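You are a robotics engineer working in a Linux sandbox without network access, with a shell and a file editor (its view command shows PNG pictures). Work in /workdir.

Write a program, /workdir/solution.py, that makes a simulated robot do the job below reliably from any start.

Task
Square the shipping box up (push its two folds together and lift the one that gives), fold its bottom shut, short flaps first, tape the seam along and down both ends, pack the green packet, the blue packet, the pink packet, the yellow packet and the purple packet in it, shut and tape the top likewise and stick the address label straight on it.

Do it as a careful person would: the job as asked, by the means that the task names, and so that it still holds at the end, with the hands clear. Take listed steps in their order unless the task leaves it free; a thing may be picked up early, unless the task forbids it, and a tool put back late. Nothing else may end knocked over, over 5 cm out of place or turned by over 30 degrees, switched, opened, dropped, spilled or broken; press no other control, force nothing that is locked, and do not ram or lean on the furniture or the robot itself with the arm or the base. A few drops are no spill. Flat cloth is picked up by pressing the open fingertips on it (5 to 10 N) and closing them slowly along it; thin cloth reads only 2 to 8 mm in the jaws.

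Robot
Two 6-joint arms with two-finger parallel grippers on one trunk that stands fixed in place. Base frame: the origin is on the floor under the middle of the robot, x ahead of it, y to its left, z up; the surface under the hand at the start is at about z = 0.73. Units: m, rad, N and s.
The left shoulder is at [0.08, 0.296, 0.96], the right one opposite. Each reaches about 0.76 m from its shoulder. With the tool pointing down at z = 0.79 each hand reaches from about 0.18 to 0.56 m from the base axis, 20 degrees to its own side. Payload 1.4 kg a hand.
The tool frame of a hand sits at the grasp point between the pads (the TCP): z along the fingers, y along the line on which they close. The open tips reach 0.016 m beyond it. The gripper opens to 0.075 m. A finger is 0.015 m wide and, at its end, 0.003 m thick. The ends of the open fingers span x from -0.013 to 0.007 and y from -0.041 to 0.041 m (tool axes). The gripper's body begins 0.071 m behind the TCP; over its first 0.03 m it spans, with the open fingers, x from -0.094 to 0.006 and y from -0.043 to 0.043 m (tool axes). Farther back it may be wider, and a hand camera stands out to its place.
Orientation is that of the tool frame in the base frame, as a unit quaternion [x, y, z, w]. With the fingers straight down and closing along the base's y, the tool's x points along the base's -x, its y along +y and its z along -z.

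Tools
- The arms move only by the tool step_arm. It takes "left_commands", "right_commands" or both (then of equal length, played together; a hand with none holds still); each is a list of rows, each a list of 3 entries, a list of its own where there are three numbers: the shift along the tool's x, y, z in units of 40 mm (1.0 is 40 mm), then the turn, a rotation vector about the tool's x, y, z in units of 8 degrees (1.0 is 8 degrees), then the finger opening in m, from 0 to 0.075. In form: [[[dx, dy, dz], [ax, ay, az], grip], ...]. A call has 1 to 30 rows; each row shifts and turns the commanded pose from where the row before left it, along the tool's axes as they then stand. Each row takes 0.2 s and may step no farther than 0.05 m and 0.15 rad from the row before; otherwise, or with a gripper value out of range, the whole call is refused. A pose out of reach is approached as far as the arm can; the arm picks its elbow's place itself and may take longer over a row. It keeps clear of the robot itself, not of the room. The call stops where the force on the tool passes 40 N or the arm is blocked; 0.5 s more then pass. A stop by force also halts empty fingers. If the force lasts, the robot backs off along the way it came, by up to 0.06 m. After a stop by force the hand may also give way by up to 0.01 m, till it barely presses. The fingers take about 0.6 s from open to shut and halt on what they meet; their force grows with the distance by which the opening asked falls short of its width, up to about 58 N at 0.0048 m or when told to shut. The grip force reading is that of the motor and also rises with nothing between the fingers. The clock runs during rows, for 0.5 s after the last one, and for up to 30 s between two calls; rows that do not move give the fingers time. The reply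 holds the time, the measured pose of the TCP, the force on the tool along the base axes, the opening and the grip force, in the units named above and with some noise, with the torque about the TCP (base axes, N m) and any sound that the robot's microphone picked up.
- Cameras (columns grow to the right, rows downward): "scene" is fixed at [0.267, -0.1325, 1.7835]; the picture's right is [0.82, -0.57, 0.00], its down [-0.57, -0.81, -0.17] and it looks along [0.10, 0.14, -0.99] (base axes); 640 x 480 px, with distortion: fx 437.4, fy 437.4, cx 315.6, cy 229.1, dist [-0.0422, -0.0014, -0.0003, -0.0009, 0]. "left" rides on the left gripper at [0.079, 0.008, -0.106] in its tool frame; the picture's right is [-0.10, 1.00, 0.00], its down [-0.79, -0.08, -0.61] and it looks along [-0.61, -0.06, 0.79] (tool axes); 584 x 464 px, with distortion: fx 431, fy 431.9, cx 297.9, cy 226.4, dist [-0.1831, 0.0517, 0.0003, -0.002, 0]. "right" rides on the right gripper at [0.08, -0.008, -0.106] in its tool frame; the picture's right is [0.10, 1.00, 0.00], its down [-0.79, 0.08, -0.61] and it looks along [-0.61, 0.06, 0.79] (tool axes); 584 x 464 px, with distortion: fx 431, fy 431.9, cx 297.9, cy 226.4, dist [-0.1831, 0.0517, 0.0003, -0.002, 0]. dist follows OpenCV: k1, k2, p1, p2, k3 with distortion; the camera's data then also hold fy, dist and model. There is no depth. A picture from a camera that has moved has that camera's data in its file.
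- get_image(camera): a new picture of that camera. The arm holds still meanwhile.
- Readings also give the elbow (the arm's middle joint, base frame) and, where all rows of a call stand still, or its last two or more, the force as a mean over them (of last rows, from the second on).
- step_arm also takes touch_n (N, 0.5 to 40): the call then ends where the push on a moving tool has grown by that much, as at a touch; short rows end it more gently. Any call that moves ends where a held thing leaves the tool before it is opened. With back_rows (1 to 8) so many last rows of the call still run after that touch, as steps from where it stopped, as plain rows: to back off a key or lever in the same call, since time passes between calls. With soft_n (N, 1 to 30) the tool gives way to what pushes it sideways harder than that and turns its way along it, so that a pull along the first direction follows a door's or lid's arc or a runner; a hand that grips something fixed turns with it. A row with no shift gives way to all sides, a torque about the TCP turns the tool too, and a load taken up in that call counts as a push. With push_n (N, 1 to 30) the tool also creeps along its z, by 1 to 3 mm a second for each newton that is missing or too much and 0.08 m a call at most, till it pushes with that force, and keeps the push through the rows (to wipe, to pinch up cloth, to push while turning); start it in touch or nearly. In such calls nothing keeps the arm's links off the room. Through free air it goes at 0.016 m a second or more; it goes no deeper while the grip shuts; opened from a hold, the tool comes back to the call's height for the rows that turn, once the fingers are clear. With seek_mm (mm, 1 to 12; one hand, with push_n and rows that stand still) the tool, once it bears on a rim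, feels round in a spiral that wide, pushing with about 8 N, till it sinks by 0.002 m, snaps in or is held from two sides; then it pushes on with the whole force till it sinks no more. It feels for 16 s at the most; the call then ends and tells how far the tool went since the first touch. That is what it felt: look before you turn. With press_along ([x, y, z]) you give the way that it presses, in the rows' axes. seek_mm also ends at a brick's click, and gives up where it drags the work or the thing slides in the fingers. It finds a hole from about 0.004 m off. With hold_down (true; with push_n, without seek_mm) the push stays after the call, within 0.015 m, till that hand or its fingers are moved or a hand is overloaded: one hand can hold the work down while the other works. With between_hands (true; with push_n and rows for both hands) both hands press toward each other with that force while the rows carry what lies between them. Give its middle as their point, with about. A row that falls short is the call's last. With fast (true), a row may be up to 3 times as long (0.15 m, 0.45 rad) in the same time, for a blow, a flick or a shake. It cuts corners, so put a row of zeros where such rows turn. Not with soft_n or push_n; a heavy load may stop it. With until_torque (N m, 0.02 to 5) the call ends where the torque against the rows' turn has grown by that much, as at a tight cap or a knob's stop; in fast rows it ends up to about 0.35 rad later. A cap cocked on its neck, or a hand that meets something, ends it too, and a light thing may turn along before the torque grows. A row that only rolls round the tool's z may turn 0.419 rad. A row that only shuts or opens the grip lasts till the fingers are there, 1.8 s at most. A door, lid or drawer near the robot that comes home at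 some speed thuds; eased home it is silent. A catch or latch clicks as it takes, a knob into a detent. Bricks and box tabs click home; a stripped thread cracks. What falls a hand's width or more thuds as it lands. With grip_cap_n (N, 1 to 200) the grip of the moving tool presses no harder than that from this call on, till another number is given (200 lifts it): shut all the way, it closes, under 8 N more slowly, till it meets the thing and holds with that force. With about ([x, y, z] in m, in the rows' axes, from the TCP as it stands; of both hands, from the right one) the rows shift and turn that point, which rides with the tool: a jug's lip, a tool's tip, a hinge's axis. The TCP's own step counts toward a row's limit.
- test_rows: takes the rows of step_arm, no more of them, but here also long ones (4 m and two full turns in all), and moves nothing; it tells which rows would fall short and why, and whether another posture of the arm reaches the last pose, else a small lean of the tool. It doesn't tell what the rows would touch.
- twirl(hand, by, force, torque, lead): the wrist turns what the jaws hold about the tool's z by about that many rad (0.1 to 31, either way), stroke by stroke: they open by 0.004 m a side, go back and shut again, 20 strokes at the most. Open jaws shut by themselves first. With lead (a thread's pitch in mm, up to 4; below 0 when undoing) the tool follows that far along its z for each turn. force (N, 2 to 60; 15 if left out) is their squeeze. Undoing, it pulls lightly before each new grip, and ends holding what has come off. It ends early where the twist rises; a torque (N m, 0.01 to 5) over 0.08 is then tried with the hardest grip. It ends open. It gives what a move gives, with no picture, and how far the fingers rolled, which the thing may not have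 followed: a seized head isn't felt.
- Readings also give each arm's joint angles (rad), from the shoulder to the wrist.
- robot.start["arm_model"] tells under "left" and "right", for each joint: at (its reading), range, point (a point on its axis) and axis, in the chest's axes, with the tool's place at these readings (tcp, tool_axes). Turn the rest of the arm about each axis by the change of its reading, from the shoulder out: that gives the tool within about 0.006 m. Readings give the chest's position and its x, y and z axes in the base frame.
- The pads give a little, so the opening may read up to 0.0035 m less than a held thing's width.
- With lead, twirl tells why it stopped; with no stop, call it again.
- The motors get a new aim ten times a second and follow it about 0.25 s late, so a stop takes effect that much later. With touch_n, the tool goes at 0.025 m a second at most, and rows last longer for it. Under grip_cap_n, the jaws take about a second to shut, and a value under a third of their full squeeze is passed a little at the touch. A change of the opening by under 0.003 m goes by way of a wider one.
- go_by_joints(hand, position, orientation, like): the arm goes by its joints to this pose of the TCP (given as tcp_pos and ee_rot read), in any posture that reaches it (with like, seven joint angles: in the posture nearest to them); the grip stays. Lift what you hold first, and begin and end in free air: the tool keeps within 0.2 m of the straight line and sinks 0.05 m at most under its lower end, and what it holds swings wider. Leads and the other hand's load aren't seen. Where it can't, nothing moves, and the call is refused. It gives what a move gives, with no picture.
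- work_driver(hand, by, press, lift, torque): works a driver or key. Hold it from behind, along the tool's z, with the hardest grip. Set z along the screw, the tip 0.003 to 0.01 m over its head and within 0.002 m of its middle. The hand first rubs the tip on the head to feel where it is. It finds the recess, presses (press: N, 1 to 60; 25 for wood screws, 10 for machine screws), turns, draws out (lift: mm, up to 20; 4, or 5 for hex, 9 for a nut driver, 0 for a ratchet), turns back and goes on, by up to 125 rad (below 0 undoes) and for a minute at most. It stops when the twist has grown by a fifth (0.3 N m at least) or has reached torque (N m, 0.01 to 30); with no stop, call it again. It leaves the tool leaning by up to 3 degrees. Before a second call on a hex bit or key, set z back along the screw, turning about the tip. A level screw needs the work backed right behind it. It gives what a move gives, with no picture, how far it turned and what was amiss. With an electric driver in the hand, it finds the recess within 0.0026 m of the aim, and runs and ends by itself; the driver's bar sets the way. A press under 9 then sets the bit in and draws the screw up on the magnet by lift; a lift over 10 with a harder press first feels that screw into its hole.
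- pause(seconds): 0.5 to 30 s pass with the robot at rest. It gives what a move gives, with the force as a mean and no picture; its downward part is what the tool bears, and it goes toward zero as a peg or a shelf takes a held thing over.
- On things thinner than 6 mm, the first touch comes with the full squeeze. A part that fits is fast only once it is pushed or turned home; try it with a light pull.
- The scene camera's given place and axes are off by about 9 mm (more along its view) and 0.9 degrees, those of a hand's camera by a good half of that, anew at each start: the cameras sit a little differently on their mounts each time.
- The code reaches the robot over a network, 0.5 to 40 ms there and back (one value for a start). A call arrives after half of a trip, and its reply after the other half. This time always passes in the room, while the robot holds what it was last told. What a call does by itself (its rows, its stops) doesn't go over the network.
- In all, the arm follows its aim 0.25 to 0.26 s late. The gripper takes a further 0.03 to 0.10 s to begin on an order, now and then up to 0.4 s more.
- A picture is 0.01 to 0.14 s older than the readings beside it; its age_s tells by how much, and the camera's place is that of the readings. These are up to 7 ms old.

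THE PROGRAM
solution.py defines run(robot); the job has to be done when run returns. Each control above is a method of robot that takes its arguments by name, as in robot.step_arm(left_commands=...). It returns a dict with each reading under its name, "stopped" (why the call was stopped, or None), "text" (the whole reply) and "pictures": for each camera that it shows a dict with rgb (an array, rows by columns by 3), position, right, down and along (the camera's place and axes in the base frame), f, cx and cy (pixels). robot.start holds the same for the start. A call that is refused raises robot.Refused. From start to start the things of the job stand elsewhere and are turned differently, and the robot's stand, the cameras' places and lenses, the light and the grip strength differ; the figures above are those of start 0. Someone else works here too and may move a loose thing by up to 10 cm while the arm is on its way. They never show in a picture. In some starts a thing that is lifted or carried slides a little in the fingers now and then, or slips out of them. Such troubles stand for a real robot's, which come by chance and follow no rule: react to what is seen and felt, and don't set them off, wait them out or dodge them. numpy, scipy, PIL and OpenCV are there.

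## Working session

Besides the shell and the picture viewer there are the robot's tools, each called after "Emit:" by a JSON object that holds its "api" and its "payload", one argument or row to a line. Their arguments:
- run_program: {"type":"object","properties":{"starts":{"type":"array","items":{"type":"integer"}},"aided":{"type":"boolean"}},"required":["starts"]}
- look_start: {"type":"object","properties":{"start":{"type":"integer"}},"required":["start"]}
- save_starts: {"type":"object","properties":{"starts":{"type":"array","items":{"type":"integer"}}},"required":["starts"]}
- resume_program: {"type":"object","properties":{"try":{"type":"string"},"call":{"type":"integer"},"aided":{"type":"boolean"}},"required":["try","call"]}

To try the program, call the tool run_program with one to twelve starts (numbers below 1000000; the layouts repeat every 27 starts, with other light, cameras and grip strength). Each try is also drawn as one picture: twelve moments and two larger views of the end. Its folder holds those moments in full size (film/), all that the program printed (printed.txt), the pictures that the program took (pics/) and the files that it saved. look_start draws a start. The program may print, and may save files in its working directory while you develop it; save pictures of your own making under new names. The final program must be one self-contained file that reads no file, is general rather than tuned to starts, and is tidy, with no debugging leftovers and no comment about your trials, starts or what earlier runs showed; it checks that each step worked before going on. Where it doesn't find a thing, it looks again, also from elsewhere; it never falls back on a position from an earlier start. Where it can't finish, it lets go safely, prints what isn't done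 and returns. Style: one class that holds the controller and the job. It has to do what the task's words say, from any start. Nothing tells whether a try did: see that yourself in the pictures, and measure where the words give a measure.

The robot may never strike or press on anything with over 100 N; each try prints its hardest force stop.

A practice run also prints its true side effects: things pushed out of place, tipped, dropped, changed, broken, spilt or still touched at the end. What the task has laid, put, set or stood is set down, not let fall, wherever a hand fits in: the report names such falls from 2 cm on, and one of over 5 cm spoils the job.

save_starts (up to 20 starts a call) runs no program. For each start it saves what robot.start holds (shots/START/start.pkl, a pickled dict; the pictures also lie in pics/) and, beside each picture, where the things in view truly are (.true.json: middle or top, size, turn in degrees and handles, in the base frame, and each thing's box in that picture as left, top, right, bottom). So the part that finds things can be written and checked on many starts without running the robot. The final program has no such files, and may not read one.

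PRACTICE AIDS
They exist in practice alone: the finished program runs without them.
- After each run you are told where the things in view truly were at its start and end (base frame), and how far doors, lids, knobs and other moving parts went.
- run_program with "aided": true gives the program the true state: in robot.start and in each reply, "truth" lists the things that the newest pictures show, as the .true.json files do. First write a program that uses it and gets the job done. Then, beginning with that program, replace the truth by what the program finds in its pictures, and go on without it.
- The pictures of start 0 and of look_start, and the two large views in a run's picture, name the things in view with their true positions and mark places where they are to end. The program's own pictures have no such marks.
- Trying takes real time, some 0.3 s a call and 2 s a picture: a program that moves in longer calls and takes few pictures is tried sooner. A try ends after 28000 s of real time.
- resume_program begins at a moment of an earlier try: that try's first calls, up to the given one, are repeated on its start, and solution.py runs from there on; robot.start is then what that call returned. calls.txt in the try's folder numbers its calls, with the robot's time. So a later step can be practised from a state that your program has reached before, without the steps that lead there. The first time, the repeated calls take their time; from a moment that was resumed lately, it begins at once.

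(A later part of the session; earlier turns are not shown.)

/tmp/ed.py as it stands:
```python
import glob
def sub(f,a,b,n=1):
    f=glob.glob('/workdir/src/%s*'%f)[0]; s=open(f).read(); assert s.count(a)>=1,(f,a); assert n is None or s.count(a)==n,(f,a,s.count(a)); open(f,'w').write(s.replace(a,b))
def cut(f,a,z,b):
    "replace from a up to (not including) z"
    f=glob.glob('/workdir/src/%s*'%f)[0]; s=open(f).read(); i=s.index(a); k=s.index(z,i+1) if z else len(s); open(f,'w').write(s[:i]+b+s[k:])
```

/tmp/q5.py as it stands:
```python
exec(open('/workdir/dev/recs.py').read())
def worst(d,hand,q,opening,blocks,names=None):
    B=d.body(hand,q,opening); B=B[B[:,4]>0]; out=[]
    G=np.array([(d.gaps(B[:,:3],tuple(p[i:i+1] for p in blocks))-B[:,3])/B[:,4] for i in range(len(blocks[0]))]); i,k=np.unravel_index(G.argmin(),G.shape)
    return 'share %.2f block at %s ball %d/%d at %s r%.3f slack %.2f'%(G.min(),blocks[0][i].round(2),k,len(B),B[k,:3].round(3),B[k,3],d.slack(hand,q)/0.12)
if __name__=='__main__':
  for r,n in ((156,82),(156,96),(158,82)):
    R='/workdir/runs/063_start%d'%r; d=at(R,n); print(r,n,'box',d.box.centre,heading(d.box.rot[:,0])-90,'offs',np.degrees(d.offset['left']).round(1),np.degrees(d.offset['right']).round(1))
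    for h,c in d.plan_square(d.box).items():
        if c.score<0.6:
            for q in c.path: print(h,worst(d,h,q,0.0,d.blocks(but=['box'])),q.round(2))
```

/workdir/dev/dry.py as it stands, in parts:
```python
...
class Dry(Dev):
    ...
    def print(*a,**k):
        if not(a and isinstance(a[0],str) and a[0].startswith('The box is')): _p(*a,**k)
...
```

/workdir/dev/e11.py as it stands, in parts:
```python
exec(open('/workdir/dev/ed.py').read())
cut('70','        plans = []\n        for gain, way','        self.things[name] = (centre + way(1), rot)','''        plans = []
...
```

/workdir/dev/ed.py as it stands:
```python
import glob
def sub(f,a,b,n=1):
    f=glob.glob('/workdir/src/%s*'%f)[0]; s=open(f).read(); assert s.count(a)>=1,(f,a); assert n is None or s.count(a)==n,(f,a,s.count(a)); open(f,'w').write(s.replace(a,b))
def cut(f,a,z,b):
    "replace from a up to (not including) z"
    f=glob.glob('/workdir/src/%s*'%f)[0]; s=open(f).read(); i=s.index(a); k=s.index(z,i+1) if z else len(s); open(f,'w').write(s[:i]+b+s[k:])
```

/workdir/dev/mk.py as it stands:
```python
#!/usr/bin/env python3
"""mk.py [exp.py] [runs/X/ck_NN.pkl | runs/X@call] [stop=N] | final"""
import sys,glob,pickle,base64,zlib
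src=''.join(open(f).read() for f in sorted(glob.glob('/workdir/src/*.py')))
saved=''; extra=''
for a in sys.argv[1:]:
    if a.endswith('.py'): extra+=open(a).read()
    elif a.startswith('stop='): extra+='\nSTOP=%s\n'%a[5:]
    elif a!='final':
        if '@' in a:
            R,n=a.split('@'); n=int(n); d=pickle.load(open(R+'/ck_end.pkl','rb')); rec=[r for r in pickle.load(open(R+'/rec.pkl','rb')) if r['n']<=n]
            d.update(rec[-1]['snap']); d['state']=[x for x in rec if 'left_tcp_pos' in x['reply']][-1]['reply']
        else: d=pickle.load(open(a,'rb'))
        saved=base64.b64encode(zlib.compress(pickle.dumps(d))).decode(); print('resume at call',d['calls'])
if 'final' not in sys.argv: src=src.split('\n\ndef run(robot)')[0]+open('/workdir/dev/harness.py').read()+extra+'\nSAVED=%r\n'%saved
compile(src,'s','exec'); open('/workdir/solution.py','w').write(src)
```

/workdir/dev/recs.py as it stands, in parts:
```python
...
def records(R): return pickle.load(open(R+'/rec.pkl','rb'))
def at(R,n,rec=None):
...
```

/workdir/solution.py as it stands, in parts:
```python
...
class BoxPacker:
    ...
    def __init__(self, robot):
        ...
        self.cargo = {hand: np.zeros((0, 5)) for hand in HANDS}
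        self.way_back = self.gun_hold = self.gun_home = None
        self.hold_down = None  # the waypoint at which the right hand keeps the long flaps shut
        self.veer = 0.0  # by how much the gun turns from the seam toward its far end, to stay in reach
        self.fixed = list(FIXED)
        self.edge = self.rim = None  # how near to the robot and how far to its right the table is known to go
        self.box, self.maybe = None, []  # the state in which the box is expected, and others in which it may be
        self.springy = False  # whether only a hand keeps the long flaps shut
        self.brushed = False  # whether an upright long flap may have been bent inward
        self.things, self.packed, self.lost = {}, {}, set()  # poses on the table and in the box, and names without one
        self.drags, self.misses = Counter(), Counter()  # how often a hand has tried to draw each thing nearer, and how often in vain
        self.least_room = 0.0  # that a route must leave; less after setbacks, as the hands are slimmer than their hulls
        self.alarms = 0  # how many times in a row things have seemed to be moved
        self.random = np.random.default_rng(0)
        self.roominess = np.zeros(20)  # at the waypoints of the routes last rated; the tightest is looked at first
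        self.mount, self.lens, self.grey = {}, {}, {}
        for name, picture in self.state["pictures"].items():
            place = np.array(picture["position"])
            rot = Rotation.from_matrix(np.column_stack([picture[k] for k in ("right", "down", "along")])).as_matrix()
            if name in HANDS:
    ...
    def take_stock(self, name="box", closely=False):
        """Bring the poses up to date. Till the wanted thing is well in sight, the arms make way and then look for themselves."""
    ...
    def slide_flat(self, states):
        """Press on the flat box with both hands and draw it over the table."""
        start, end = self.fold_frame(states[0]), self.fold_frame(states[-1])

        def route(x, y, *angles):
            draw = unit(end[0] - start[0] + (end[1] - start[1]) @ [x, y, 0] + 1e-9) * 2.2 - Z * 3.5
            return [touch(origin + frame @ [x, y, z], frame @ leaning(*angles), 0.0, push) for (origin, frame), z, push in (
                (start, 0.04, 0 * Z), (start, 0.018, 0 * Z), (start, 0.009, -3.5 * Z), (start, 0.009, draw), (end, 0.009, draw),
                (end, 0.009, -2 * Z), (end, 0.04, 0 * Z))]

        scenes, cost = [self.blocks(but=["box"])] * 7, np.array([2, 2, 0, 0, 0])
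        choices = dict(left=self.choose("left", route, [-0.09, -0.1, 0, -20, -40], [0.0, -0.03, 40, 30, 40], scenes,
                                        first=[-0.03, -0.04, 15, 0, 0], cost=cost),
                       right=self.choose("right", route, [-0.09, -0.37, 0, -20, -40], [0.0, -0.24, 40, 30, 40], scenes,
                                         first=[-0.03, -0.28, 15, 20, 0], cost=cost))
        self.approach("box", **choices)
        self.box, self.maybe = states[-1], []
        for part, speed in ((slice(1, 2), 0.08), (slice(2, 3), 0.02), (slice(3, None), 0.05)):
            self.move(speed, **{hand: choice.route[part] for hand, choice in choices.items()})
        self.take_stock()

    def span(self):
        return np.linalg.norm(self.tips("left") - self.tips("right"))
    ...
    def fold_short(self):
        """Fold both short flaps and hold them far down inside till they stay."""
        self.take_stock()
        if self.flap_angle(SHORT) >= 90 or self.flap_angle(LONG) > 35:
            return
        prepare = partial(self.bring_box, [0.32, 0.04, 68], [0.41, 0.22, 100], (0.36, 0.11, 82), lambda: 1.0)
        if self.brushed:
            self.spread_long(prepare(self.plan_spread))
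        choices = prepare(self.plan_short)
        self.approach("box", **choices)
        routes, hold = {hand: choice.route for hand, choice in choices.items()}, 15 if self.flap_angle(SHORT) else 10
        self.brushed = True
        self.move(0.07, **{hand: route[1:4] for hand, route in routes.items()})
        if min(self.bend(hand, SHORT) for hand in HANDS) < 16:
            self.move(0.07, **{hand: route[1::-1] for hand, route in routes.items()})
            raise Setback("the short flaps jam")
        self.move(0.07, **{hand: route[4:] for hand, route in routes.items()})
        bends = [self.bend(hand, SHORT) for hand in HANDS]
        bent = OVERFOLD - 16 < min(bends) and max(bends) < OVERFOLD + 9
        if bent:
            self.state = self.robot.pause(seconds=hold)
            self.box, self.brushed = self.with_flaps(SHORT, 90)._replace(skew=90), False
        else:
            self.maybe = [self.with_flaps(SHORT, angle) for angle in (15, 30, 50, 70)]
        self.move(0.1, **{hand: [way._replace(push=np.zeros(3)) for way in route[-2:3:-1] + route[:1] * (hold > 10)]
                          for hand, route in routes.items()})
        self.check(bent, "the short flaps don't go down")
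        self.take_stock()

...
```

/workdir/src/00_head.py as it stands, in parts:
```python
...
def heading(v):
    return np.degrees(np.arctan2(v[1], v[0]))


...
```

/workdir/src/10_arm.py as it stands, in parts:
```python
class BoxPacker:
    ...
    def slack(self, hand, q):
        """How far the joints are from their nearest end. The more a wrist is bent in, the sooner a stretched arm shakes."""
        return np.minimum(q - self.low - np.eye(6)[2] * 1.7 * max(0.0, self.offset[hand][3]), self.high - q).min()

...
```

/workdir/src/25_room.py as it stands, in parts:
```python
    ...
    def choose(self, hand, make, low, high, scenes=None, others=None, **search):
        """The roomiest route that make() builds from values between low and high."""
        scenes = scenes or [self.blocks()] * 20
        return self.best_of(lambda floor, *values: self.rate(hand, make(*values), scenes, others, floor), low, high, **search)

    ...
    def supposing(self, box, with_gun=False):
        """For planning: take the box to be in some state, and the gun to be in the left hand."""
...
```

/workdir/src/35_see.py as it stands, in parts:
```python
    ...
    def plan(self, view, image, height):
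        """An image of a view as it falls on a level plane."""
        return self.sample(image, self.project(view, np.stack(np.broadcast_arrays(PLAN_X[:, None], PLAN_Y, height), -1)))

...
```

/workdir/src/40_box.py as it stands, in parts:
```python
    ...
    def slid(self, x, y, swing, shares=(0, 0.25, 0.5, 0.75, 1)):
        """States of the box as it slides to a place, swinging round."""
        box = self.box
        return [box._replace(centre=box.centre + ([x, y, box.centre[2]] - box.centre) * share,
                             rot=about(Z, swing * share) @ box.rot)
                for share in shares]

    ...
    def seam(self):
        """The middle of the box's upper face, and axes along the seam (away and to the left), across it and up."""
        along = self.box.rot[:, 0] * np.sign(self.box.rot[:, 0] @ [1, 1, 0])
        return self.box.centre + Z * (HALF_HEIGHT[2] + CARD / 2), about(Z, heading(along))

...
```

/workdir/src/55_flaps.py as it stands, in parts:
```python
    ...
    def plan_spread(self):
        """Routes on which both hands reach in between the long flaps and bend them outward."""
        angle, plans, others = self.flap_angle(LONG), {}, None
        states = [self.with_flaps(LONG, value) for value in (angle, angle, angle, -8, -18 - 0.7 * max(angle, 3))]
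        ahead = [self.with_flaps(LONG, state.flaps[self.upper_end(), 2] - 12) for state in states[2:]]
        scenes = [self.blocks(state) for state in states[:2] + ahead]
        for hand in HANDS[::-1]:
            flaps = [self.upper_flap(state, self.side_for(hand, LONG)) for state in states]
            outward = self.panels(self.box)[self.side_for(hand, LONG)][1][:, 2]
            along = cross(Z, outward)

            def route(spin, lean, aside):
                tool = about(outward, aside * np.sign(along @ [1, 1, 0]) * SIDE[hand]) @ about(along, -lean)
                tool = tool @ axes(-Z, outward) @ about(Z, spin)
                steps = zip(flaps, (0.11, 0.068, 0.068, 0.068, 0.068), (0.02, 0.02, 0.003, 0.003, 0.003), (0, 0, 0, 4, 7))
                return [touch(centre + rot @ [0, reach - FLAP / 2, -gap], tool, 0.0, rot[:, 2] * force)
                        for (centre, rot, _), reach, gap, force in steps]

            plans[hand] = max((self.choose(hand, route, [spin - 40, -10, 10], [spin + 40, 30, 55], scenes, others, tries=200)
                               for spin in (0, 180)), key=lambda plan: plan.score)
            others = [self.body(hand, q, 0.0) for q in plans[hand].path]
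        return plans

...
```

```bash
cd /workdir && cat > /tmp/ed7.py <<'E'
exec(open('/workdir/dev/ed.py').read())
sub('55','''            plans[hand] = max((self.choose(hand, route, [spin - 40, -10, 10], [spin + 40, 30, 55], scenes, others, tries=200)
                               for spin in (0, 180)), key=lambda plan: plan.score)
''','''            plans[hand] = max((self.choose(hand, route, [spin - 45, -20, -20], [spin + 45, 55, 60], scenes, others, tries=150)
                               for spin in (0, 90, 180, 270)), key=lambda plan: plan.score)
''')
E
python3 /tmp/ed7.py; cat > /tmp/r10.py <<'E'
exec(open('/tmp/q5.py').read().split("if __name__")[0])
R='/workdir/runs/064_start156'; rec=records(R)
d=at(R,414,rec); d.things={}
import itertools
k=int(sys.argv[1])
for x,y,b in list(itertools.product((0.33,0.39),(0.06,0.16),(30,68,82,100)))[k::2]:
    with d.supposing(d.slid(x,y,b-heading(d.seam()[1][:,0]))[-1]):
        P=d.plan_spread(); print(x,y,b,{h:(round(float(c.score),2),c.values.round(0).tolist(),[round(float(d.slack(h,q))/.12,1) for q in c.path], c.path[0].round(1).tolist()) for h,c in P.items()})
E
python3 /tmp/r10.py 0 > /tmp/o0 & python3 /tmp/r10.py 1 > /tmp/o1; wait; sort -n /tmp/o0 /tmp/o1; sed -n 26,61p src/40_box.py
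```

```text
0.33 0.06 100 {'right': (1.0, [28.0, -10.0, -17.0], [4.9, 6.2, 6.4, 6.4, 6.6], [1.0, 0.4, 1.5, 0.9, 1.5, -0.2]), 'left': (1.0, [197.0, -8.0, -6.0], [1.4, 1.4, 1.6, 1.7, 1.8], [0.4, 0.5, 1.3, 1.3, 1.3, 1.9])}
0.33 0.06 30 {'right': (1.0, [38.0, 33.0, -15.0], [1.7, 2.2, 1.8, 1.6, 1.3], [1.1, 0.6, 1.3, 1.3, 2.2, -1.8]), 'left': (-0.21, [135.0, -20.0, 52.0], [5.6, 4.9, 4.4, 4.1, 3.7], [1.2, -0.1, 2.4, 0.4, 2.4, -0.9])}
0.33 0.06 68 {'right': (1.0, [-45.0, 14.0, -3.0], [1.2, 1.2, 1.5, 1.7, 1.9], [0.8, 0.6, 1.1, 1.3, 1.8, 1.9]), 'left': (1.0, [155.0, -20.0, 10.0], [4.9, 6.3, 6.2, 6.2, 6.2], [1.1, 0.1, 1.9, 0.9, 1.9, -0.5])}
0.33 0.06 82 {'right': (1.0, [-33.0, 13.0, -15.0], [1.7, 1.7, 2.0, 2.1, 2.3], [0.7, 0.5, 1.4, 0.9, 1.6, 1.9]), 'left': (1.0, [179.0, -20.0, 2.0], [4.9, 6.3, 6.2, 6.1, 6.1], [1.1, 0.1, 1.9, 0.9, 1.8, -0.6])}
0.33 0.16 100 {'right': (1.0, [15.0, -5.0, -19.0], [2.4, 4.3, 4.6, 4.8, 5.1], [1.1, 0.8, 0.8, 1.2, 1.4, -0.3]), 'left': (1.0, [192.0, -5.0, -17.0], [3.2, 3.4, 3.5, 3.6, 3.7], [0.1, 0.3, 1.6, 1.2, 1.2, 1.6])}
0.33 0.16 30 {'right': (1.0, [45.0, 3.0, -15.0], [1.7, 1.7, 1.5, 1.3, 1.1], [1.0, 0.7, 1.0, 1.2, 1.7, -1.9]), 'left': (1.0, [22.0, -9.0, -15.0], [2.2, 3.6, 3.6, 3.5, 3.6], [0.1, 0.2, 1.8, 1.3, 1.2, 0.3])}
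0.33 0.16 68 {'right': (1.0, [88.0, 27.0, -16.0], [3.1, 3.1, 2.8, 2.7, 2.4], [1.1, 0.8, 0.9, 1.1, 2.0, -1.7]), 'left': (0.21, [39.0, -20.0, -20.0], [5.6, 5.6, 5.2, 5.0, 4.6], [0.1, -0.3, 2.2, 0.9, 1.1, 0.7])}
0.33 0.16 82 {'right': (1.0, [-45.0, 12.0, -20.0], [2.3, 2.3, 2.5, 2.6, 2.8], [0.8, 0.8, 0.9, 1.0, 1.5, 1.8]), 'left': (1.0, [188.0, -20.0, 10.0], [4.6, 6.1, 5.9, 5.7, 5.6], [1.0, -0.2, 2.1, 1.0, 1.9, -0.9])}
0.39 0.06 100 {'right': (1.0, [-21.0, -18.0, -3.0], [4.1, 5.4, 5.5, 5.5, 5.7], [1.1, 0.5, 1.3, 1.0, 1.8, -1.1]), 'left': (1.0, [206.0, 12.0, -19.0], [2.6, 2.6, 2.8, 2.8, 3.0], [0.4, 0.4, 1.6, 0.8, 1.3, 1.7])}
0.39 0.06 30 {'right': (1.0, [45.0, 33.0, -14.0], [1.2, 1.9, 1.6, 1.4, 1.1], [1.0, 0.8, 1.0, 1.4, 2.2, -1.8]), 'left': (-0.11, [296.0, -20.0, 60.0], [0.8, 0.8, 1.0, 1.0, 1.2], [0.8, -0.3, 2.6, -0.0, 2.3, 2.0])}
0.39 0.06 68 {'right': (1.0, [-41.0, 10.0, -6.0], [1.5, 1.5, 1.8, 1.9, 2.1], [0.6, 0.8, 0.8, 1.3, 1.7, 1.9]), 'left': (1.0, [180.0, -20.0, -8.0], [6.5, 7.9, 7.5, 7.3, 6.8], [0.8, -0.0, 2.0, 0.8, 1.5, -1.1])}
0.39 0.06 82 {'right': (1.0, [-43.0, 44.0, -12.0], [3.2, 3.2, 3.4, 3.6, 3.8], [0.8, 0.4, 1.6, 0.4, 2.1, 1.7]), 'left': (0.32, [244.0, -20.0, -14.0], [1.3, 1.3, 1.7, 1.9, 2.2], [0.9, -0.1, 2.1, 0.6, 1.6, -1.9])}
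0.39 0.16 100 {'right': (1.0, [-44.0, -17.0, -15.0], [4.7, 5.8, 6.1, 6.2, 6.4], [1.1, 0.7, 1.1, 1.0, 1.7, -1.4]), 'left': (1.0, [206.0, 3.0, -15.0], [3.8, 5.0, 4.8, 4.7, 4.4], [0.1, 0.5, 1.4, 1.1, 1.3, 1.5])}
0.39 0.16 30 {'right': (1.0, [64.0, -2.0, -19.0], [3.0, 3.4, 3.1, 2.9, 2.7], [0.9, 0.8, 0.9, 1.1, 1.7, -1.7]), 'left': (1.0, [-4.0, -13.0, -14.0], [2.4, 3.7, 3.7, 3.7, 3.7], [0.0, 0.3, 1.6, 1.2, 1.2, 0.7])}
0.39 0.16 68 {'right': (1.0, [-45.0, 8.0, -20.0], [1.0, 1.0, 1.3, 1.4, 1.2], [0.7, 0.9, 0.6, 1.2, 1.6, 1.9]), 'left': (1.0, [180.0, -20.0, 11.0], [6.1, 6.4, 6.0, 5.8, 5.4], [0.7, -0.2, 2.1, 0.8, 1.8, -1.3])}
0.39 0.16 82 {'right': (1.0, [-41.0, 48.0, -18.0], [1.7, 1.7, 2.0, 2.1, 2.3], [0.9, 0.7, 1.3, 0.4, 2.2, 1.9]), 'left': (0.22, [235.0, -19.0, -10.0], [0.3, 0.3, 0.6, 0.8, 1.1], [0.6, -0.3, 2.3, 0.8, 1.5, -2.0])}
        """The open box on its front wall, with its bottom toward the robot."""
        return self.set_on_table(Box(np.array([x, y, 0.0]), about(Z, yaw) @ np.column_stack([Y, Z, X]), skew, np.zeros((2, 4))))

    def slid(self, x, y, swing, shares=(0, 0.25, 0.5, 0.75, 1)):
        """States of the box as it slides to a place, swinging round."""
        box = self.box
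        return [box._replace(centre=box.centre + ([x, y, box.centre[2]] - box.centre) * share,
                             rot=about(Z, swing * share) @ box.rot)
                for share in shares]

    def side_for(self, hand, pair):
        """Of two facing walls or flaps, the one on that hand's side."""
        return max(pair, key=lambda index: SIDE[hand] * self.panels(self.box)[index][0][1])

    def upper_end(self):
        return int(self.box.rot[2, 2] > 0)

    def upper_flap(self, box, index):
        return self.panels(box)[4 + 4 * self.upper_end() + index]

    def flap_angle(self, pair):
        return self.box.flaps[self.upper_end(), pair[0]]

    def with_flaps(self, pair, angle):
        """The box with a pair of its upper flaps at an angle."""
        flaps = self.box.flaps.copy()
        flaps[self.upper_end(), pair] = angle
        return self.box._replace(flaps=flaps)

    def seam(self):
        """The middle of the box's upper face, and axes along the seam (away and to the left), across it and up."""
        along = self.box.rot[:, 0] * np.sign(self.box.rot[:, 0] @ [1, 1, 0])
        return self.box.centre + Z * (HALF_HEIGHT[2] + CARD / 2), about(Z, heading(along))

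    def inside(self, along, across, height):
        middle, frame = self.seam()
```

```bash
cd /workdir && cat > /tmp/ed8.py <<'E'
exec(open('/workdir/dev/ed.py').read())
sub('55','[spin - 45, -20, -20], [spin + 45, 55, 60], scenes, others, tries=150)','[spin - 45, -20, -50], [spin + 45, 40, 20], scenes, others, tries=150)')
sub('55','''        self.brushed = False
        self.take_stock()

    def fold_short''','''        self.take_stock()

    def fold_short''')
sub('55','''        if self.brushed:
            self.spread_long''','''        if self.brushed:
            self.brushed = False
            self.spread_long''')
E
python3 /tmp/ed8.py; python3 dev/wrap.py; python3 /tmp/r10.py 0 > /tmp/o0 & python3 /tmp/r10.py 1 > /tmp/o1; wait; sort -n /tmp/o0 /tmp/o1 | sed 's/\], \[[^)]*)/]/g' | cut -c1-120; python3 dev/mk.py final; python3 -c "
import importlib.util as u; s=u.spec_from_file_location('s','/workdir/solution.py'); m=u.module_from_spec(s); s.loader.exec_module(m); print(m.run)"; rm -rf /tmp/src_065; cp -r src /tmp/src_065; cp solution.py /tmp/solution_065.py
```

```text
0.33 0.06 100 {'right': (1.0, [0.0, 10.0, -15.0], 'left': (1.0, [2.0, -20.0, -41.0]}
0.33 0.06 30 {'right': (1.0, [45.0, 26.0, -11.0], 'left': (0.53, [80.0, -17.0, -45.0]}
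0.33 0.06 68 {'right': (1.0, [-45.0, 12.0, -8.0], 'left': (1.0, [167.0, -18.0, 19.0]}
0.33 0.06 82 {'right': (1.0, [-45.0, 9.0, -19.0], 'left': (1.0, [186.0, -19.0, 14.0]}
0.33 0.16 100 {'right': (1.0, [-23.0, 9.0, -28.0], 'left': (1.0, [5.0, -16.0, -24.0]}
0.33 0.16 30 {'right': (1.0, [45.0, 17.0, -19.0], 'left': (1.0, [62.0, -20.0, -32.0]}
0.33 0.16 68 {'right': (1.0, [-45.0, -4.0, -16.0], 'left': (1.0, [3.0, -8.0, -13.0]}
0.33 0.16 82 {'right': (1.0, [-45.0, 17.0, -20.0], 'left': (0.82, [223.0, -20.0, -49.0]}
0.39 0.06 100 {'right': (1.0, [-10.0, 9.0, -35.0], 'left': (1.0, [-17.0, -3.0, -44.0]}
0.39 0.06 30 {'right': (1.0, [45.0, 31.0, -18.0], 'left': (0.38, [66.0, -20.0, -41.0]}
0.39 0.06 68 {'right': (1.0, [-38.0, -1.0, -12.0], 'left': (1.0, [21.0, -20.0, -16.0]}
0.39 0.06 82 {'right': (1.0, [-28.0, 3.0, -20.0], 'left': (1.0, [13.0, -20.0, -14.0]}
0.39 0.16 100 {'right': (1.0, [-5.0, -9.0, -38.0], 'left': (1.0, [15.0, -2.0, -36.0]}
0.39 0.16 30 {'right': (1.0, [45.0, 16.0, -21.0], 'left': (1.0, [38.0, -20.0, -22.0]}
0.39 0.16 68 {'right': (1.0, [111.0, -16.0, -36.0], 'left': (1.0, [13.0, -14.0, 6.0]}
0.39 0.16 82 {'right': (1.0, [-45.0, 17.0, -24.0], 'left': (0.85, [218.0, -18.0, -49.0]}
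<function run at 0x7f20d6fd2340>
```

Emit:
{"api": "run_program", "payload": {
  "starts": [200,201,202,203,204,205,206,207,208,209,210,211],
  "aided": false
}}

```text
start 200: the program ran to its end; ended at 1079 s after 433 calls; force stops 0; side effects: none; picture: runs/065_start200/film.png
truly, at the start (base frame, m): shipping box middle [0.415, 0.185, 0.732], turned -90.0 degrees; green packet middle [0.61, 0.27, 0.746], turned -87.0 degrees; shipping box inside top [0.37, 0.185, 0.818], turned -90.0 degrees; blue packet middle [0.605, 0.171, 0.745], turned 12.0 degrees; pink packet middle [0.659, 0.053, 0.742], turned 68.0 degrees; yellow packet middle [0.38, -0.23, 0.744], turned 103.0 degrees; purple packet middle [0.277, -0.244, 0.742], turned -110.0 degrees; address label middle [0.48, -0.2, 0.805], turned -90.0 degrees; shipping box left wall middle [0.415, 0.22, 0.739], turned to 2.0 degrees (shut 90.0, open 0.0); shipping box left bottom flap middle [0.325, 0.22, 0.739], turned to 0.0 degrees (shut 90.0, open 0.0); shipping box front bottom flap middle [0.321, 0.185, 0.732], turned to 0.0 degrees (shut 90.0, open 0.0); shipping box left top flap middle [0.505, 0.22, 0.739], turned to 0.0 degrees (shut 90.0, open 0.0); shipping box front top flap middle [0.509, 0.185, 0.732], turned to 0.0 degrees (shut 90.0, open 0.0); red tape gun middle [0.474, 0.409, 0.759], turned 10.0 degrees; red rag middle [0.505, -0.638, 0.747]; shipping box back wall middle [0.415, 0.015, 0.742], turned to 178.0 degrees (shut 90.0, open 0.0)
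truly, at the end (base frame, m): shipping box middle [0.383, 0.18, 0.782], turned 32.0 degrees; address label middle [0.402, 0.13, 0.836], turned -57.0 degrees; tub's lid middle [0.04, 0.648, 1.048], turned 90.0 degrees; shipping box front top flap middle [0.406, 0.143, 0.833], turned to 90.2 degrees (shut 90.0, open 0.0); red tape gun middle [0.471, 0.41, 0.759], turned 11.0 degrees; shipping box right top flap middle [0.493, 0.148, 0.828], turned to 91.4 degrees (shut 90.0, open 0.0); shipping box left top flap middle [0.361, 0.062, 0.828], turned to 91.7 degrees (shut 90.0, open 0.0); label feeder middle [0.506, -0.2, 0.767], turned -90.0 degrees; shipping box back top flap middle [0.448, 0.067, 0.833], turned to 90.1 degrees (shut 90.0, open 0.0); shipping box right wall middle [0.531, 0.169, 0.782], turned to 91.6 degrees (shut 90.0, open 0.0)
truly, parts that move: shipping box left wall turns from 90 (shut) to 0 (open) degrees: 2 at the start, 2 to 135 on the way, 91.6 at the end; shipping box left bottom flap turns from 90 (shut) to 0 (open) degrees: 0 at the start, 0 to 154.1 on the way, 89.8 at the end; shipping box front bottom flap turns from 90 (shut) to 0 (open) degrees: 0 at the start, -0.7 to 90.3 on the way, 90 at the end; shipping box left top flap turns from 90 (shut) to 0 (open) degrees: 0 at the start, 0 to 151.3 on the way, 91.7 at the end; shipping box front top flap turns from 90 (shut) to 0 (open) degrees: 0 at the start, 0 to 90.3 on the way, 90.2 at the end; shipping box back wall turns from 90 (shut) to 0 (open) degrees: 178 at the start, 45 to 178 on the way, 88.4 at the end; shipping box back top flap turns from 90 (shut) to 0 (open) degrees: 0 at the start, -0.9 to 90.3 on the way, 90.1 at the end; shipping box back bottom flap turns from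 90 (shut) to 0 (open) degrees: 0 at the start, 0 to 90.4 on the way, 90 at the end
The box is packed, taped and labelled.

start 201: the program ran to its end; ended at 1640 s after 629 calls; force stops 0; side effects: none; picture: runs/065_start201/film.png
truly, at the start (base frame, m): shipping box middle [0.465, 0.185, 0.732], turned -90.0 degrees; green packet middle [0.66, 0.27, 0.746], turned -87.0 degrees; shipping box inside top [0.42, 0.185, 0.818], turned -90.0 degrees; blue packet middle [0.66, 0.15, 0.745], turned -92.0 degrees; pink packet middle [0.657, 0.038, 0.742], turned -86.0 degrees; yellow packet middle [0.682, -0.055, 0.744], turned 171.0 degrees; purple packet middle [0.36, -0.159, 0.742], turned -142.0 degrees; address label middle [0.53, -0.2, 0.805], turned -90.0 degrees; shipping box left bottom flap middle [0.375, 0.22, 0.739], turned to 0.0 degrees (shut 90.0, open 0.0); shipping box front bottom flap middle [0.371, 0.185, 0.732], turned to 0.0 degrees (shut 90.0, open 0.0); shipping box left wall middle [0.465, 0.22, 0.739], turned to 2.0 degrees (shut 90.0, open 0.0); shipping box back bottom flap middle [0.371, 0.015, 0.742], turned to 0.0 degrees (shut 90.0, open 0.0); shipping box back wall middle [0.465, 0.015, 0.742], turned to 178.0 degrees (shut 90.0, open 0.0); shipping box left top flap middle [0.555, 0.22, 0.739], turned to 0.0 degrees (shut 90.0, open 0.0); shipping box right bottom flap middle [0.375, -0.02, 0.735], turned to -0.0 degrees (shut 90.0, open 0.0); shipping box front top flap middle [0.559, 0.185, 0.732], turned to 0.0 degrees (shut 90.0, open 0.0)
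truly, at the end (base frame, m): shipping box middle [0.263, 0.104, 0.782], turned 84.0 degrees; green packet middle [0.305, 0.089, 0.761], turned 84.0 degrees; yellow packet middle [0.338, 0.092, 0.797], turned -96.0 degrees; purple packet middle [0.395, 0.096, 0.777], turned -3.0 degrees; address label middle [0.53, -0.2, 0.805], turned -90.0 degrees; tub's lid middle [0.09, 0.648, 1.048], turned 90.0 degrees; small tub middle [0.09, 0.648, 1.0], turned 90.0 degrees; shipping box right top flap middle [0.356, 0.171, 0.83], turned to 89.2 degrees (shut 90.0, open 0.0); shipping box front top flap middle [0.248, 0.105, 0.874], turned to -20.1 degrees (shut 90.0, open 0.0); shipping box right wall middle [0.362, 0.214, 0.782], turned to 91.3 degrees (shut 90.0, open 0.0); shipping box right bottom flap middle [0.356, 0.171, 0.736], turned to 89.7 degrees (shut 90.0, open 0.0); shipping box back top flap middle [0.449, 0.08, 0.874], turned to -18.6 degrees (shut 90.0, open 0.0); red tape gun middle [0.524, 0.407, 0.759], turned 11.0 degrees
truly, parts that move: shipping box left bottom flap turns from 90 (shut) to 0 (open) degrees: 0 at the start, 0 to 145.8 on the way, 89.7 at the end; shipping box front bottom flap turns from 90 (shut) to 0 (open) degrees: 0 at the start, -1.8 to 90.3 on the way, 89.9 at the end; shipping box left wall turns from 90 (shut) to 0 (open) degrees: 2 at the start, 2 to 135 on the way, 91.3 at the end; shipping box back bottom flap turns from 90 (shut) to 0 (open) degrees: 0 at the start, -1.4 to 90.3 on the way, 89.9 at the end; shipping box back wall turns from 90 (shut) to 0 (open) degrees: 178 at the start, 45 to 178 on the way, 88.7 at the end; shipping box left top flap turns from 90 (shut) to 0 (open) degrees: 0 at the start, -1.3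 to 117.9 on the way, 70.7 at the end; shipping box right bottom flap turns from 90 (shut) to 0 (open) degrees: -0 at the start, -0 to 148.9 on the way, 89.7 at the end; shipping box front top flap turns from 90 (shut) to 0 (open) degrees: 0 at the start, -39.3 to 2.2 on the way, -20.1 at the end
packing the green packet: the left hand catches on its way down
packing the purple packet: not where it was: purple
packing the purple packet: not where it was: purple
packing the purple packet: not where it was: purple
packing the purple packet: not where it was: purple
packing the purple packet: not where it was: purple
packing the purple packet: not where it was: purple
sealing the top: the short flaps don't go down
sealing the top: the short flaps don't go down
sealing the top: the short flaps don't go down
sealing the top: the short flaps don't go down
sealing the top: the short flaps don't go down
sealing the top: the short flaps don't go down
sealing the top: not where it was: box
Not done: sealing the top, laying the tape gun down, sticking the label

start 202: the program ran to its end; ended at 1303 s after 533 calls; force stops 0; side effects: none; picture: runs/065_start202/film.png
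truly, at the start (base frame, m): shipping box middle [0.415, 0.285, 0.732], turned -90.0 degrees; green packet middle [0.61, 0.37, 0.746], turned -87.0 degrees; shipping box inside top [0.37, 0.285, 0.818], turned -90.0 degrees; blue packet middle [0.61, 0.25, 0.745], turned -92.0 degrees; pink packet middle [0.635, 0.131, 0.742], turned 154.0 degrees; yellow packet middle [0.625, 0.037, 0.744], turned -66.0 degrees; purple packet middle [0.335, -0.147, 0.742], turned 44.0 degrees; address label middle [0.48, -0.1, 0.805], turned -90.0 degrees; shipping box left bottom flap middle [0.325, 0.32, 0.739], turned to 0.0 degrees (shut 90.0, open 0.0); shipping box front bottom flap middle [0.321, 0.285, 0.732], turned to 0.0 degrees (shut 90.0, open 0.0); shipping box left wall middle [0.415, 0.32, 0.739], turned to 2.0 degrees (shut 90.0, open 0.0); shipping box back bottom flap middle [0.321, 0.115, 0.742], turned to 0.0 degrees (shut 90.0, open 0.0); shipping box left top flap middle [0.505, 0.32, 0.739], turned to 0.0 degrees (shut 90.0, open 0.0); shipping box back wall middle [0.415, 0.115, 0.742], turned to 178.0 degrees (shut 90.0, open 0.0); shipping box front top flap middle [0.509, 0.285, 0.732], turned to 0.0 degrees (shut 90.0, open 0.0); red rag middle [0.505, -0.538, 0.747]
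truly, at the end (base frame, m): shipping box middle [0.373, 0.227, 0.782], turned 37.0 degrees; address label middle [0.397, 0.184, 0.835], turned -53.0 degrees; shipping box front top flap middle [0.399, 0.193, 0.833], turned to 89.8 degrees (shut 90.0, open 0.0); shipping box right top flap middle [0.484, 0.205, 0.829], turned to 90.8 degrees (shut 90.0, open 0.0); shipping box left top flap middle [0.361, 0.107, 0.828], turned to 91.2 degrees (shut 90.0, open 0.0); red tape gun middle [0.474, 0.507, 0.759], turned 10.0 degrees; shipping box back top flap middle [0.447, 0.12, 0.834], turned to 89.4 degrees (shut 90.0, open 0.0); tub's lid middle [0.04, 0.748, 1.048], turned 90.0 degrees; red rag middle [0.505, -0.538, 0.747]; shipping box right wall middle [0.52, 0.23, 0.783], turned to 92.0 degrees (shut 90.0, open 0.0); small tub middle [0.04, 0.748, 1.0], turned 90.0 degrees; shipping box left wall middle [0.326, 0.082, 0.783], turned to 92.0 degrees (shut 90.0, open 0.0)
truly, parts that move: shipping box left bottom flap turns from 90 (shut) to 0 (open) degrees: 0 at the start, 0 to 149.6 on the way, 89.7 at the end; shipping box front bottom flap turns from 90 (shut) to 0 (open) degrees: 0 at the start, -1.5 to 90.3 on the way, 90 at the end; shipping box left wall turns from 90 (shut) to 0 (open) degrees: 2 at the start, 2 to 135 on the way, 92 at the end; shipping box back bottom flap turns from 90 (shut) to 0 (open) degrees: 0 at the start, -1.5 to 90.3 on the way, 90 at the end; shipping box left top flap turns from 90 (shut) to 0 (open) degrees: 0 at the start, -0.1 to 150.4 on the way, 91.2 at the end; shipping box back wall turns from 90 (shut) to 0 (open) degrees: 178 at the start, 45 to 178 on the way, 88 at the end; shipping box front top flap turns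 from 90 (shut) to 0 (open) degrees: 0 at the start, -0.6 to 90.2 on the way, 89.8 at the end; shipping box back top flap turns from 90 (shut) to 0 (open) degrees: 0 at the start, -1.7 to 89.8 on the way, 89.4 at the end
squaring the box: stopped in row 24 (right hand): the arm was blocked; the commanded pose is now the measured one
squaring the box: stopped in row 4 (right hand): the arm was blocked; the commanded pose is now the measured one
packing the green packet: the fingers have missed the green packet
packing the pink packet: stopped in row 12 (left hand): the held thing left the tool; the commanded pose is now the measured one
The box is packed, taped and labelled.

start 203: the program ran to its end; ended at 1084 s after 440 calls; force stops 0; side effects: none; picture: runs/065_start203/film.png
truly, at the start (base frame, m): green packet middle [0.623, 0.263, 0.746], turned -87.0 degrees; shipping box inside top [0.311, 0.17, 0.818], turned -72.0 degrees; blue packet middle [0.589, 0.13, 0.745], turned -75.0 degrees; pink packet middle [0.64, -0.029, 0.742], turned 82.0 degrees; yellow packet middle [0.651, -0.133, 0.744], turned 69.0 degrees; purple packet middle [0.366, -0.186, 0.742], turned -109.0 degrees; address label middle [0.49, -0.169, 0.805], turned -102.0 degrees; shipping box left wall middle [0.343, 0.217, 0.739], turned to 2.0 degrees (shut 90.0, open 0.0); shipping box left bottom flap middle [0.257, 0.189, 0.739], turned to 0.0 degrees (shut 90.0, open 0.0); shipping box front bottom flap middle [0.264, 0.154, 0.732], turned to 0.0 degrees (shut 90.0, open 0.0); shipping box left top flap middle [0.428, 0.244, 0.739], turned to 0.0 degrees (shut 90.0, open 0.0); shipping box front top flap middle [0.443, 0.212, 0.732], turned to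 0.0 degrees (shut 90.0, open 0.0); shipping box back wall middle [0.406, 0.022, 0.742], turned to 178.0 degrees (shut 90.0, open 0.0); shipping box back bottom flap middle [0.317, -0.007, 0.742], turned to 0.0 degrees (shut 90.0, open 0.0); shipping box back top flap middle [0.495, 0.051, 0.742], turned to 0.0 degrees (shut 90.0, open 0.0); shipping box right wall middle [0.417, -0.012, 0.735], turned to 2.0 degrees (shut 90.0, open 0.0)
truly, at the end (base frame, m): shipping box middle [0.36, 0.167, 0.782], turned 35.0 degrees; address label middle [0.378, 0.119, 0.835], turned -54.0 degrees; tub's lid middle [0.04, 0.648, 1.048], turned 90.0 degrees; shipping box front top flap middle [0.384, 0.131, 0.833], turned to 90.2 degrees (shut 90.0, open 0.0); red tape gun middle [0.463, 0.442, 0.759], turned 13.0 degrees; shipping box right top flap middle [0.477, 0.141, 0.829], turned to 90.0 degrees (shut 90.0, open 0.0); shipping box left top flap middle [0.346, 0.054, 0.828], turned to 91.0 degrees (shut 90.0, open 0.0)
truly, parts that move: shipping box left wall turns from 90 (shut) to 0 (open) degrees: 2 at the start, 2 to 135 on the way, 88 at the end; shipping box left bottom flap turns from 90 (shut) to 0 (open) degrees: 0 at the start, 0 to 152.7 on the way, 89.8 at the end; shipping box front bottom flap turns from 90 (shut) to 0 (open) degrees: 0 at the start, -1.5 to 90.3 on the way, 90.1 at the end; shipping box left top flap turns from 90 (shut) to 0 (open) degrees: 0 at the start, 0 to 150.2 on the way, 91 at the end; shipping box front top flap turns from 90 (shut) to 0 (open) degrees: 0 at the start, -0.5 to 90.3 on the way, 90.2 at the end; shipping box back wall turns from 90 (shut) to 0 (open) degrees: 178 at the start, 45 to 178 on the way, 92 at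 the end; shipping box back bottom flap turns from 90 (shut) to 0 (open) degrees: 0 at the start, -1.5 to 90.3 on the way, 90 at the end; shipping box back top flap turns from 90 (shut) to 0 (open) degrees: 0 at the start, -0.2 to 90.3 on the way, 90.1 at the end
The box is packed, taped and labelled.

start 204: the program ran to its end; ended at 1313 s after 529 calls; force stops 0; side effects: none; picture: runs/065_start204/film.png
truly, at the start (base frame, m): shipping box middle [0.42, 0.203, 0.732], turned -99.0 degrees; green packet middle [0.635, 0.269, 0.746], turned 25.0 degrees; shipping box inside top [0.376, 0.209, 0.818], turned -99.0 degrees; blue packet middle [0.629, 0.129, 0.745], turned 30.0 degrees; pink packet middle [0.591, 0.007, 0.742], turned 114.0 degrees; yellow packet middle [0.634, -0.101, 0.744], turned 44.0 degrees; purple packet middle [0.354, -0.127, 0.742], turned 68.0 degrees; address label middle [0.475, -0.186, 0.805], turned -85.0 degrees; shipping box left bottom flap middle [0.336, 0.251, 0.739], turned to 0.0 degrees (shut 90.0, open 0.0); shipping box left wall middle [0.425, 0.237, 0.739], turned to 2.0 degrees (shut 90.0, open 0.0); shipping box front bottom flap middle [0.327, 0.216, 0.732], turned to 0.0 degrees (shut 90.0, open 0.0); shipping box left top flap middle [0.514, 0.224, 0.739], turned to 0.0 degrees (shut 90.0, open 0.0); shipping box front top flap middle [0.513, 0.189, 0.732], turned to 0.0 degrees (shut 90.0, open 0.0); red rag middle [0.505, -0.638, 0.747]; red tape gun middle [0.457, 0.44, 0.759], turned 0.0 degrees; shipping box back bottom flap middle [0.302, 0.048, 0.742], turned to 0.0 degrees (shut 90.0, open 0.0)
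truly, at the end (base frame, m): shipping box middle [0.371, 0.19, 0.782], turned 31.0 degrees; address label middle [0.389, 0.144, 0.835], turned -59.0 degrees; small tub middle [0.04, 0.648, 1.0], turned 90.0 degrees; shipping box front top flap middle [0.393, 0.153, 0.833], turned to 90.3 degrees (shut 90.0, open 0.0); red tape gun middle [0.467, 0.446, 0.759], turned 1.0 degrees; shipping box right top flap middle [0.483, 0.156, 0.827], turned to 92.3 degrees (shut 90.0, open 0.0); shipping box left top flap middle [0.348, 0.075, 0.829], turned to 90.5 degrees (shut 90.0, open 0.0); shipping box back top flap middle [0.437, 0.078, 0.833], turned to 90.1 degrees (shut 90.0, open 0.0); shipping box right wall middle [0.52, 0.178, 0.782], turned to 90.3 degrees (shut 90.0, open 0.0); shipping box left wall middle [0.311, 0.053, 0.782], turned to 90.3 degrees (shut 90.0, open 0.0)
truly, parts that move: shipping box left bottom flap turns from 90 (shut) to 0 (open) degrees: 0 at the start, 0 to 152.4 on the way, 89.9 at the end; shipping box left wall turns from 90 (shut) to 0 (open) degrees: 2 at the start, 2 to 135 on the way, 90.3 at the end; shipping box front bottom flap turns from 90 (shut) to 0 (open) degrees: 0 at the start, -1.8 to 90.5 on the way, 90.2 at the end; shipping box left top flap turns from 90 (shut) to 0 (open) degrees: 0 at the start, 0 to 149.1 on the way, 90.5 at the end; shipping box front top flap turns from 90 (shut) to 0 (open) degrees: 0 at the start, -0.6 to 90.4 on the way, 90.3 at the end; shipping box back bottom flap turns from 90 (shut) to 0 (open) degrees: 0 at the start, -2 to 90.4 on the way, 90 at the end; shipping box back wall turns from 90 (shut) to 0 (open) degrees: 178 at the start, 45 to 178 on the way, 89.7 at the end; shipping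 box back top flap turns from 90 (shut) to 0 (open) degrees: 0 at the start, 0 to 90.4 on the way, 90.1 at the end
sealing the bottom: stopped in row 7 (left hand): the held thing left the tool; the commanded pose is now the measured one
packing the purple packet: not where it was: purple
sealing the top: the tape has a gap
The box is packed, taped and labelled.

start 205: the program ran to its end; ended at 1176 s after 484 calls; force stops 0; side effects: none; picture: runs/065_start205/film.png
truly, at the start (base frame, m): shipping box middle [0.415, 0.235, 0.732], turned -90.0 degrees; green packet middle [0.61, 0.32, 0.746], turned -87.0 degrees; shipping box inside top [0.37, 0.235, 0.818], turned -90.0 degrees; blue packet middle [0.61, 0.2, 0.745], turned -92.0 degrees; pink packet middle [0.633, 0.083, 0.742], turned -59.0 degrees; yellow packet middle [0.649, -0.114, 0.744], turned -131.0 degrees; purple packet middle [0.293, -0.139, 0.742], turned 33.0 degrees; address label middle [0.48, -0.15, 0.805], turned -90.0 degrees; shipping box left bottom flap middle [0.325, 0.27, 0.739], turned to 0.0 degrees (shut 90.0, open 0.0); shipping box front bottom flap middle [0.321, 0.235, 0.732], turned to 0.0 degrees (shut 90.0, open 0.0); shipping box left wall middle [0.415, 0.27, 0.739], turned to 2.0 degrees (shut 90.0, open 0.0); shipping box back bottom flap middle [0.321, 0.065, 0.742], turned to 0.0 degrees (shut 90.0, open 0.0); shipping box back wall middle [0.415, 0.065, 0.742], turned to 178.0 degrees (shut 90.0, open 0.0); shipping box left top flap middle [0.505, 0.27, 0.739], turned to 0.0 degrees (shut 90.0, open 0.0); shipping box front top flap middle [0.509, 0.235, 0.732], turned to 0.0 degrees (shut 90.0, open 0.0); shipping box right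 wall middle [0.415, 0.03, 0.735], turned to 2.0 degrees (shut 90.0, open 0.0)
truly, at the end (base frame, m): shipping box middle [0.363, 0.205, 0.782], turned 33.0 degrees; address label middle [0.384, 0.158, 0.835], turned -57.0 degrees; shipping box front top flap middle [0.386, 0.169, 0.833], turned to 90.3 degrees (shut 90.0, open 0.0); small tub middle [0.04, 0.698, 1.0], turned 90.0 degrees; shipping box right top flap middle [0.474, 0.176, 0.828], turned to 91.6 degrees (shut 90.0, open 0.0); red tape gun middle [0.475, 0.458, 0.759], turned 9.0 degrees; shipping box left top flap middle [0.344, 0.088, 0.829], turned to 90.3 degrees (shut 90.0, open 0.0); shipping box back top flap middle [0.431, 0.094, 0.833], turned to 90.1 degrees (shut 90.0, open 0.0); shipping box right wall middle [0.511, 0.199, 0.782], turned to 91.3 degrees (shut 90.0, open 0.0); red rag middle [0.505, -0.588, 0.747]
truly, parts that move: shipping box left bottom flap turns from 90 (shut) to 0 (open) degrees: 0 at the start, 0 to 151.2 on the way, 89.7 at the end; shipping box front bottom flap turns from 90 (shut) to 0 (open) degrees: 0 at the start, -0.3 to 90.3 on the way, 90 at the end; shipping box left wall turns from 90 (shut) to 0 (open) degrees: 2 at the start, 2 to 135 on the way, 91.3 at the end; shipping box back bottom flap turns from 90 (shut) to 0 (open) degrees: 0 at the start, 0 to 90.3 on the way, 90 at the end; shipping box back wall turns from 90 (shut) to 0 (open) degrees: 178 at the start, 45 to 178 on the way, 88.7 at the end; shipping box left top flap turns from 90 (shut) to 0 (open) degrees: 0 at the start, 0 to 148.9 on the way, 90.3 at the end; shipping box front top flap turns from 90 (shut) to 0 (open) degrees: 0 at the start, -0.2 to 90.3 on the way, 90.3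 at the end; shipping box right wall turns from 90 (shut) to 0 (open) degrees: 2 at the start, 2 to 135 on the way, 91.3 at the end
The box is packed, taped and labelled.

start 206: the program ran to its end; ended at 1200 s after 475 calls; force stops 0; side effects: yellow packet was let fall 2 cm into its place; picture: runs/065_start206/film.png
truly, at the start (base frame, m): shipping box middle [0.467, 0.214, 0.732], turned -103.0 degrees; green packet middle [0.677, 0.261, 0.746], turned 17.0 degrees; shipping box inside top [0.424, 0.224, 0.818], turned -103.0 degrees; blue packet middle [0.694, 0.149, 0.745], turned -117.0 degrees; pink packet middle [0.646, 0.041, 0.742], turned -80.0 degrees; yellow packet middle [0.668, -0.068, 0.744], turned -148.0 degrees; purple packet middle [0.394, -0.186, 0.742], turned 33.0 degrees; address label middle [0.507, -0.175, 0.805], turned -81.0 degrees; shipping box front bottom flap middle [0.376, 0.234, 0.732], turned to 0.0 degrees (shut 90.0, open 0.0); shipping box left bottom flap middle [0.387, 0.268, 0.739], turned to 0.0 degrees (shut 90.0, open 0.0); shipping box left wall middle [0.475, 0.248, 0.739], turned to 2.0 degrees (shut 90.0, open 0.0); shipping box back bottom flap middle [0.338, 0.069, 0.742], turned to 0.0 degrees (shut 90.0, open 0.0); shipping box back wall middle [0.43, 0.048, 0.742], turned to 178.0 degrees (shut 90.0, open 0.0); shipping box right wall middle [0.422, 0.014, 0.735], turned to 2.0 degrees (shut 90.0, open 0.0); shipping box left top flap middle [0.563, 0.229, 0.739], turned to 0.0 degrees (shut 90.0, open 0.0); shipping box front top flap middle [0.559, 0.194, 0.732], turned to 0.0 degrees (shut 90.0, open 0.0)
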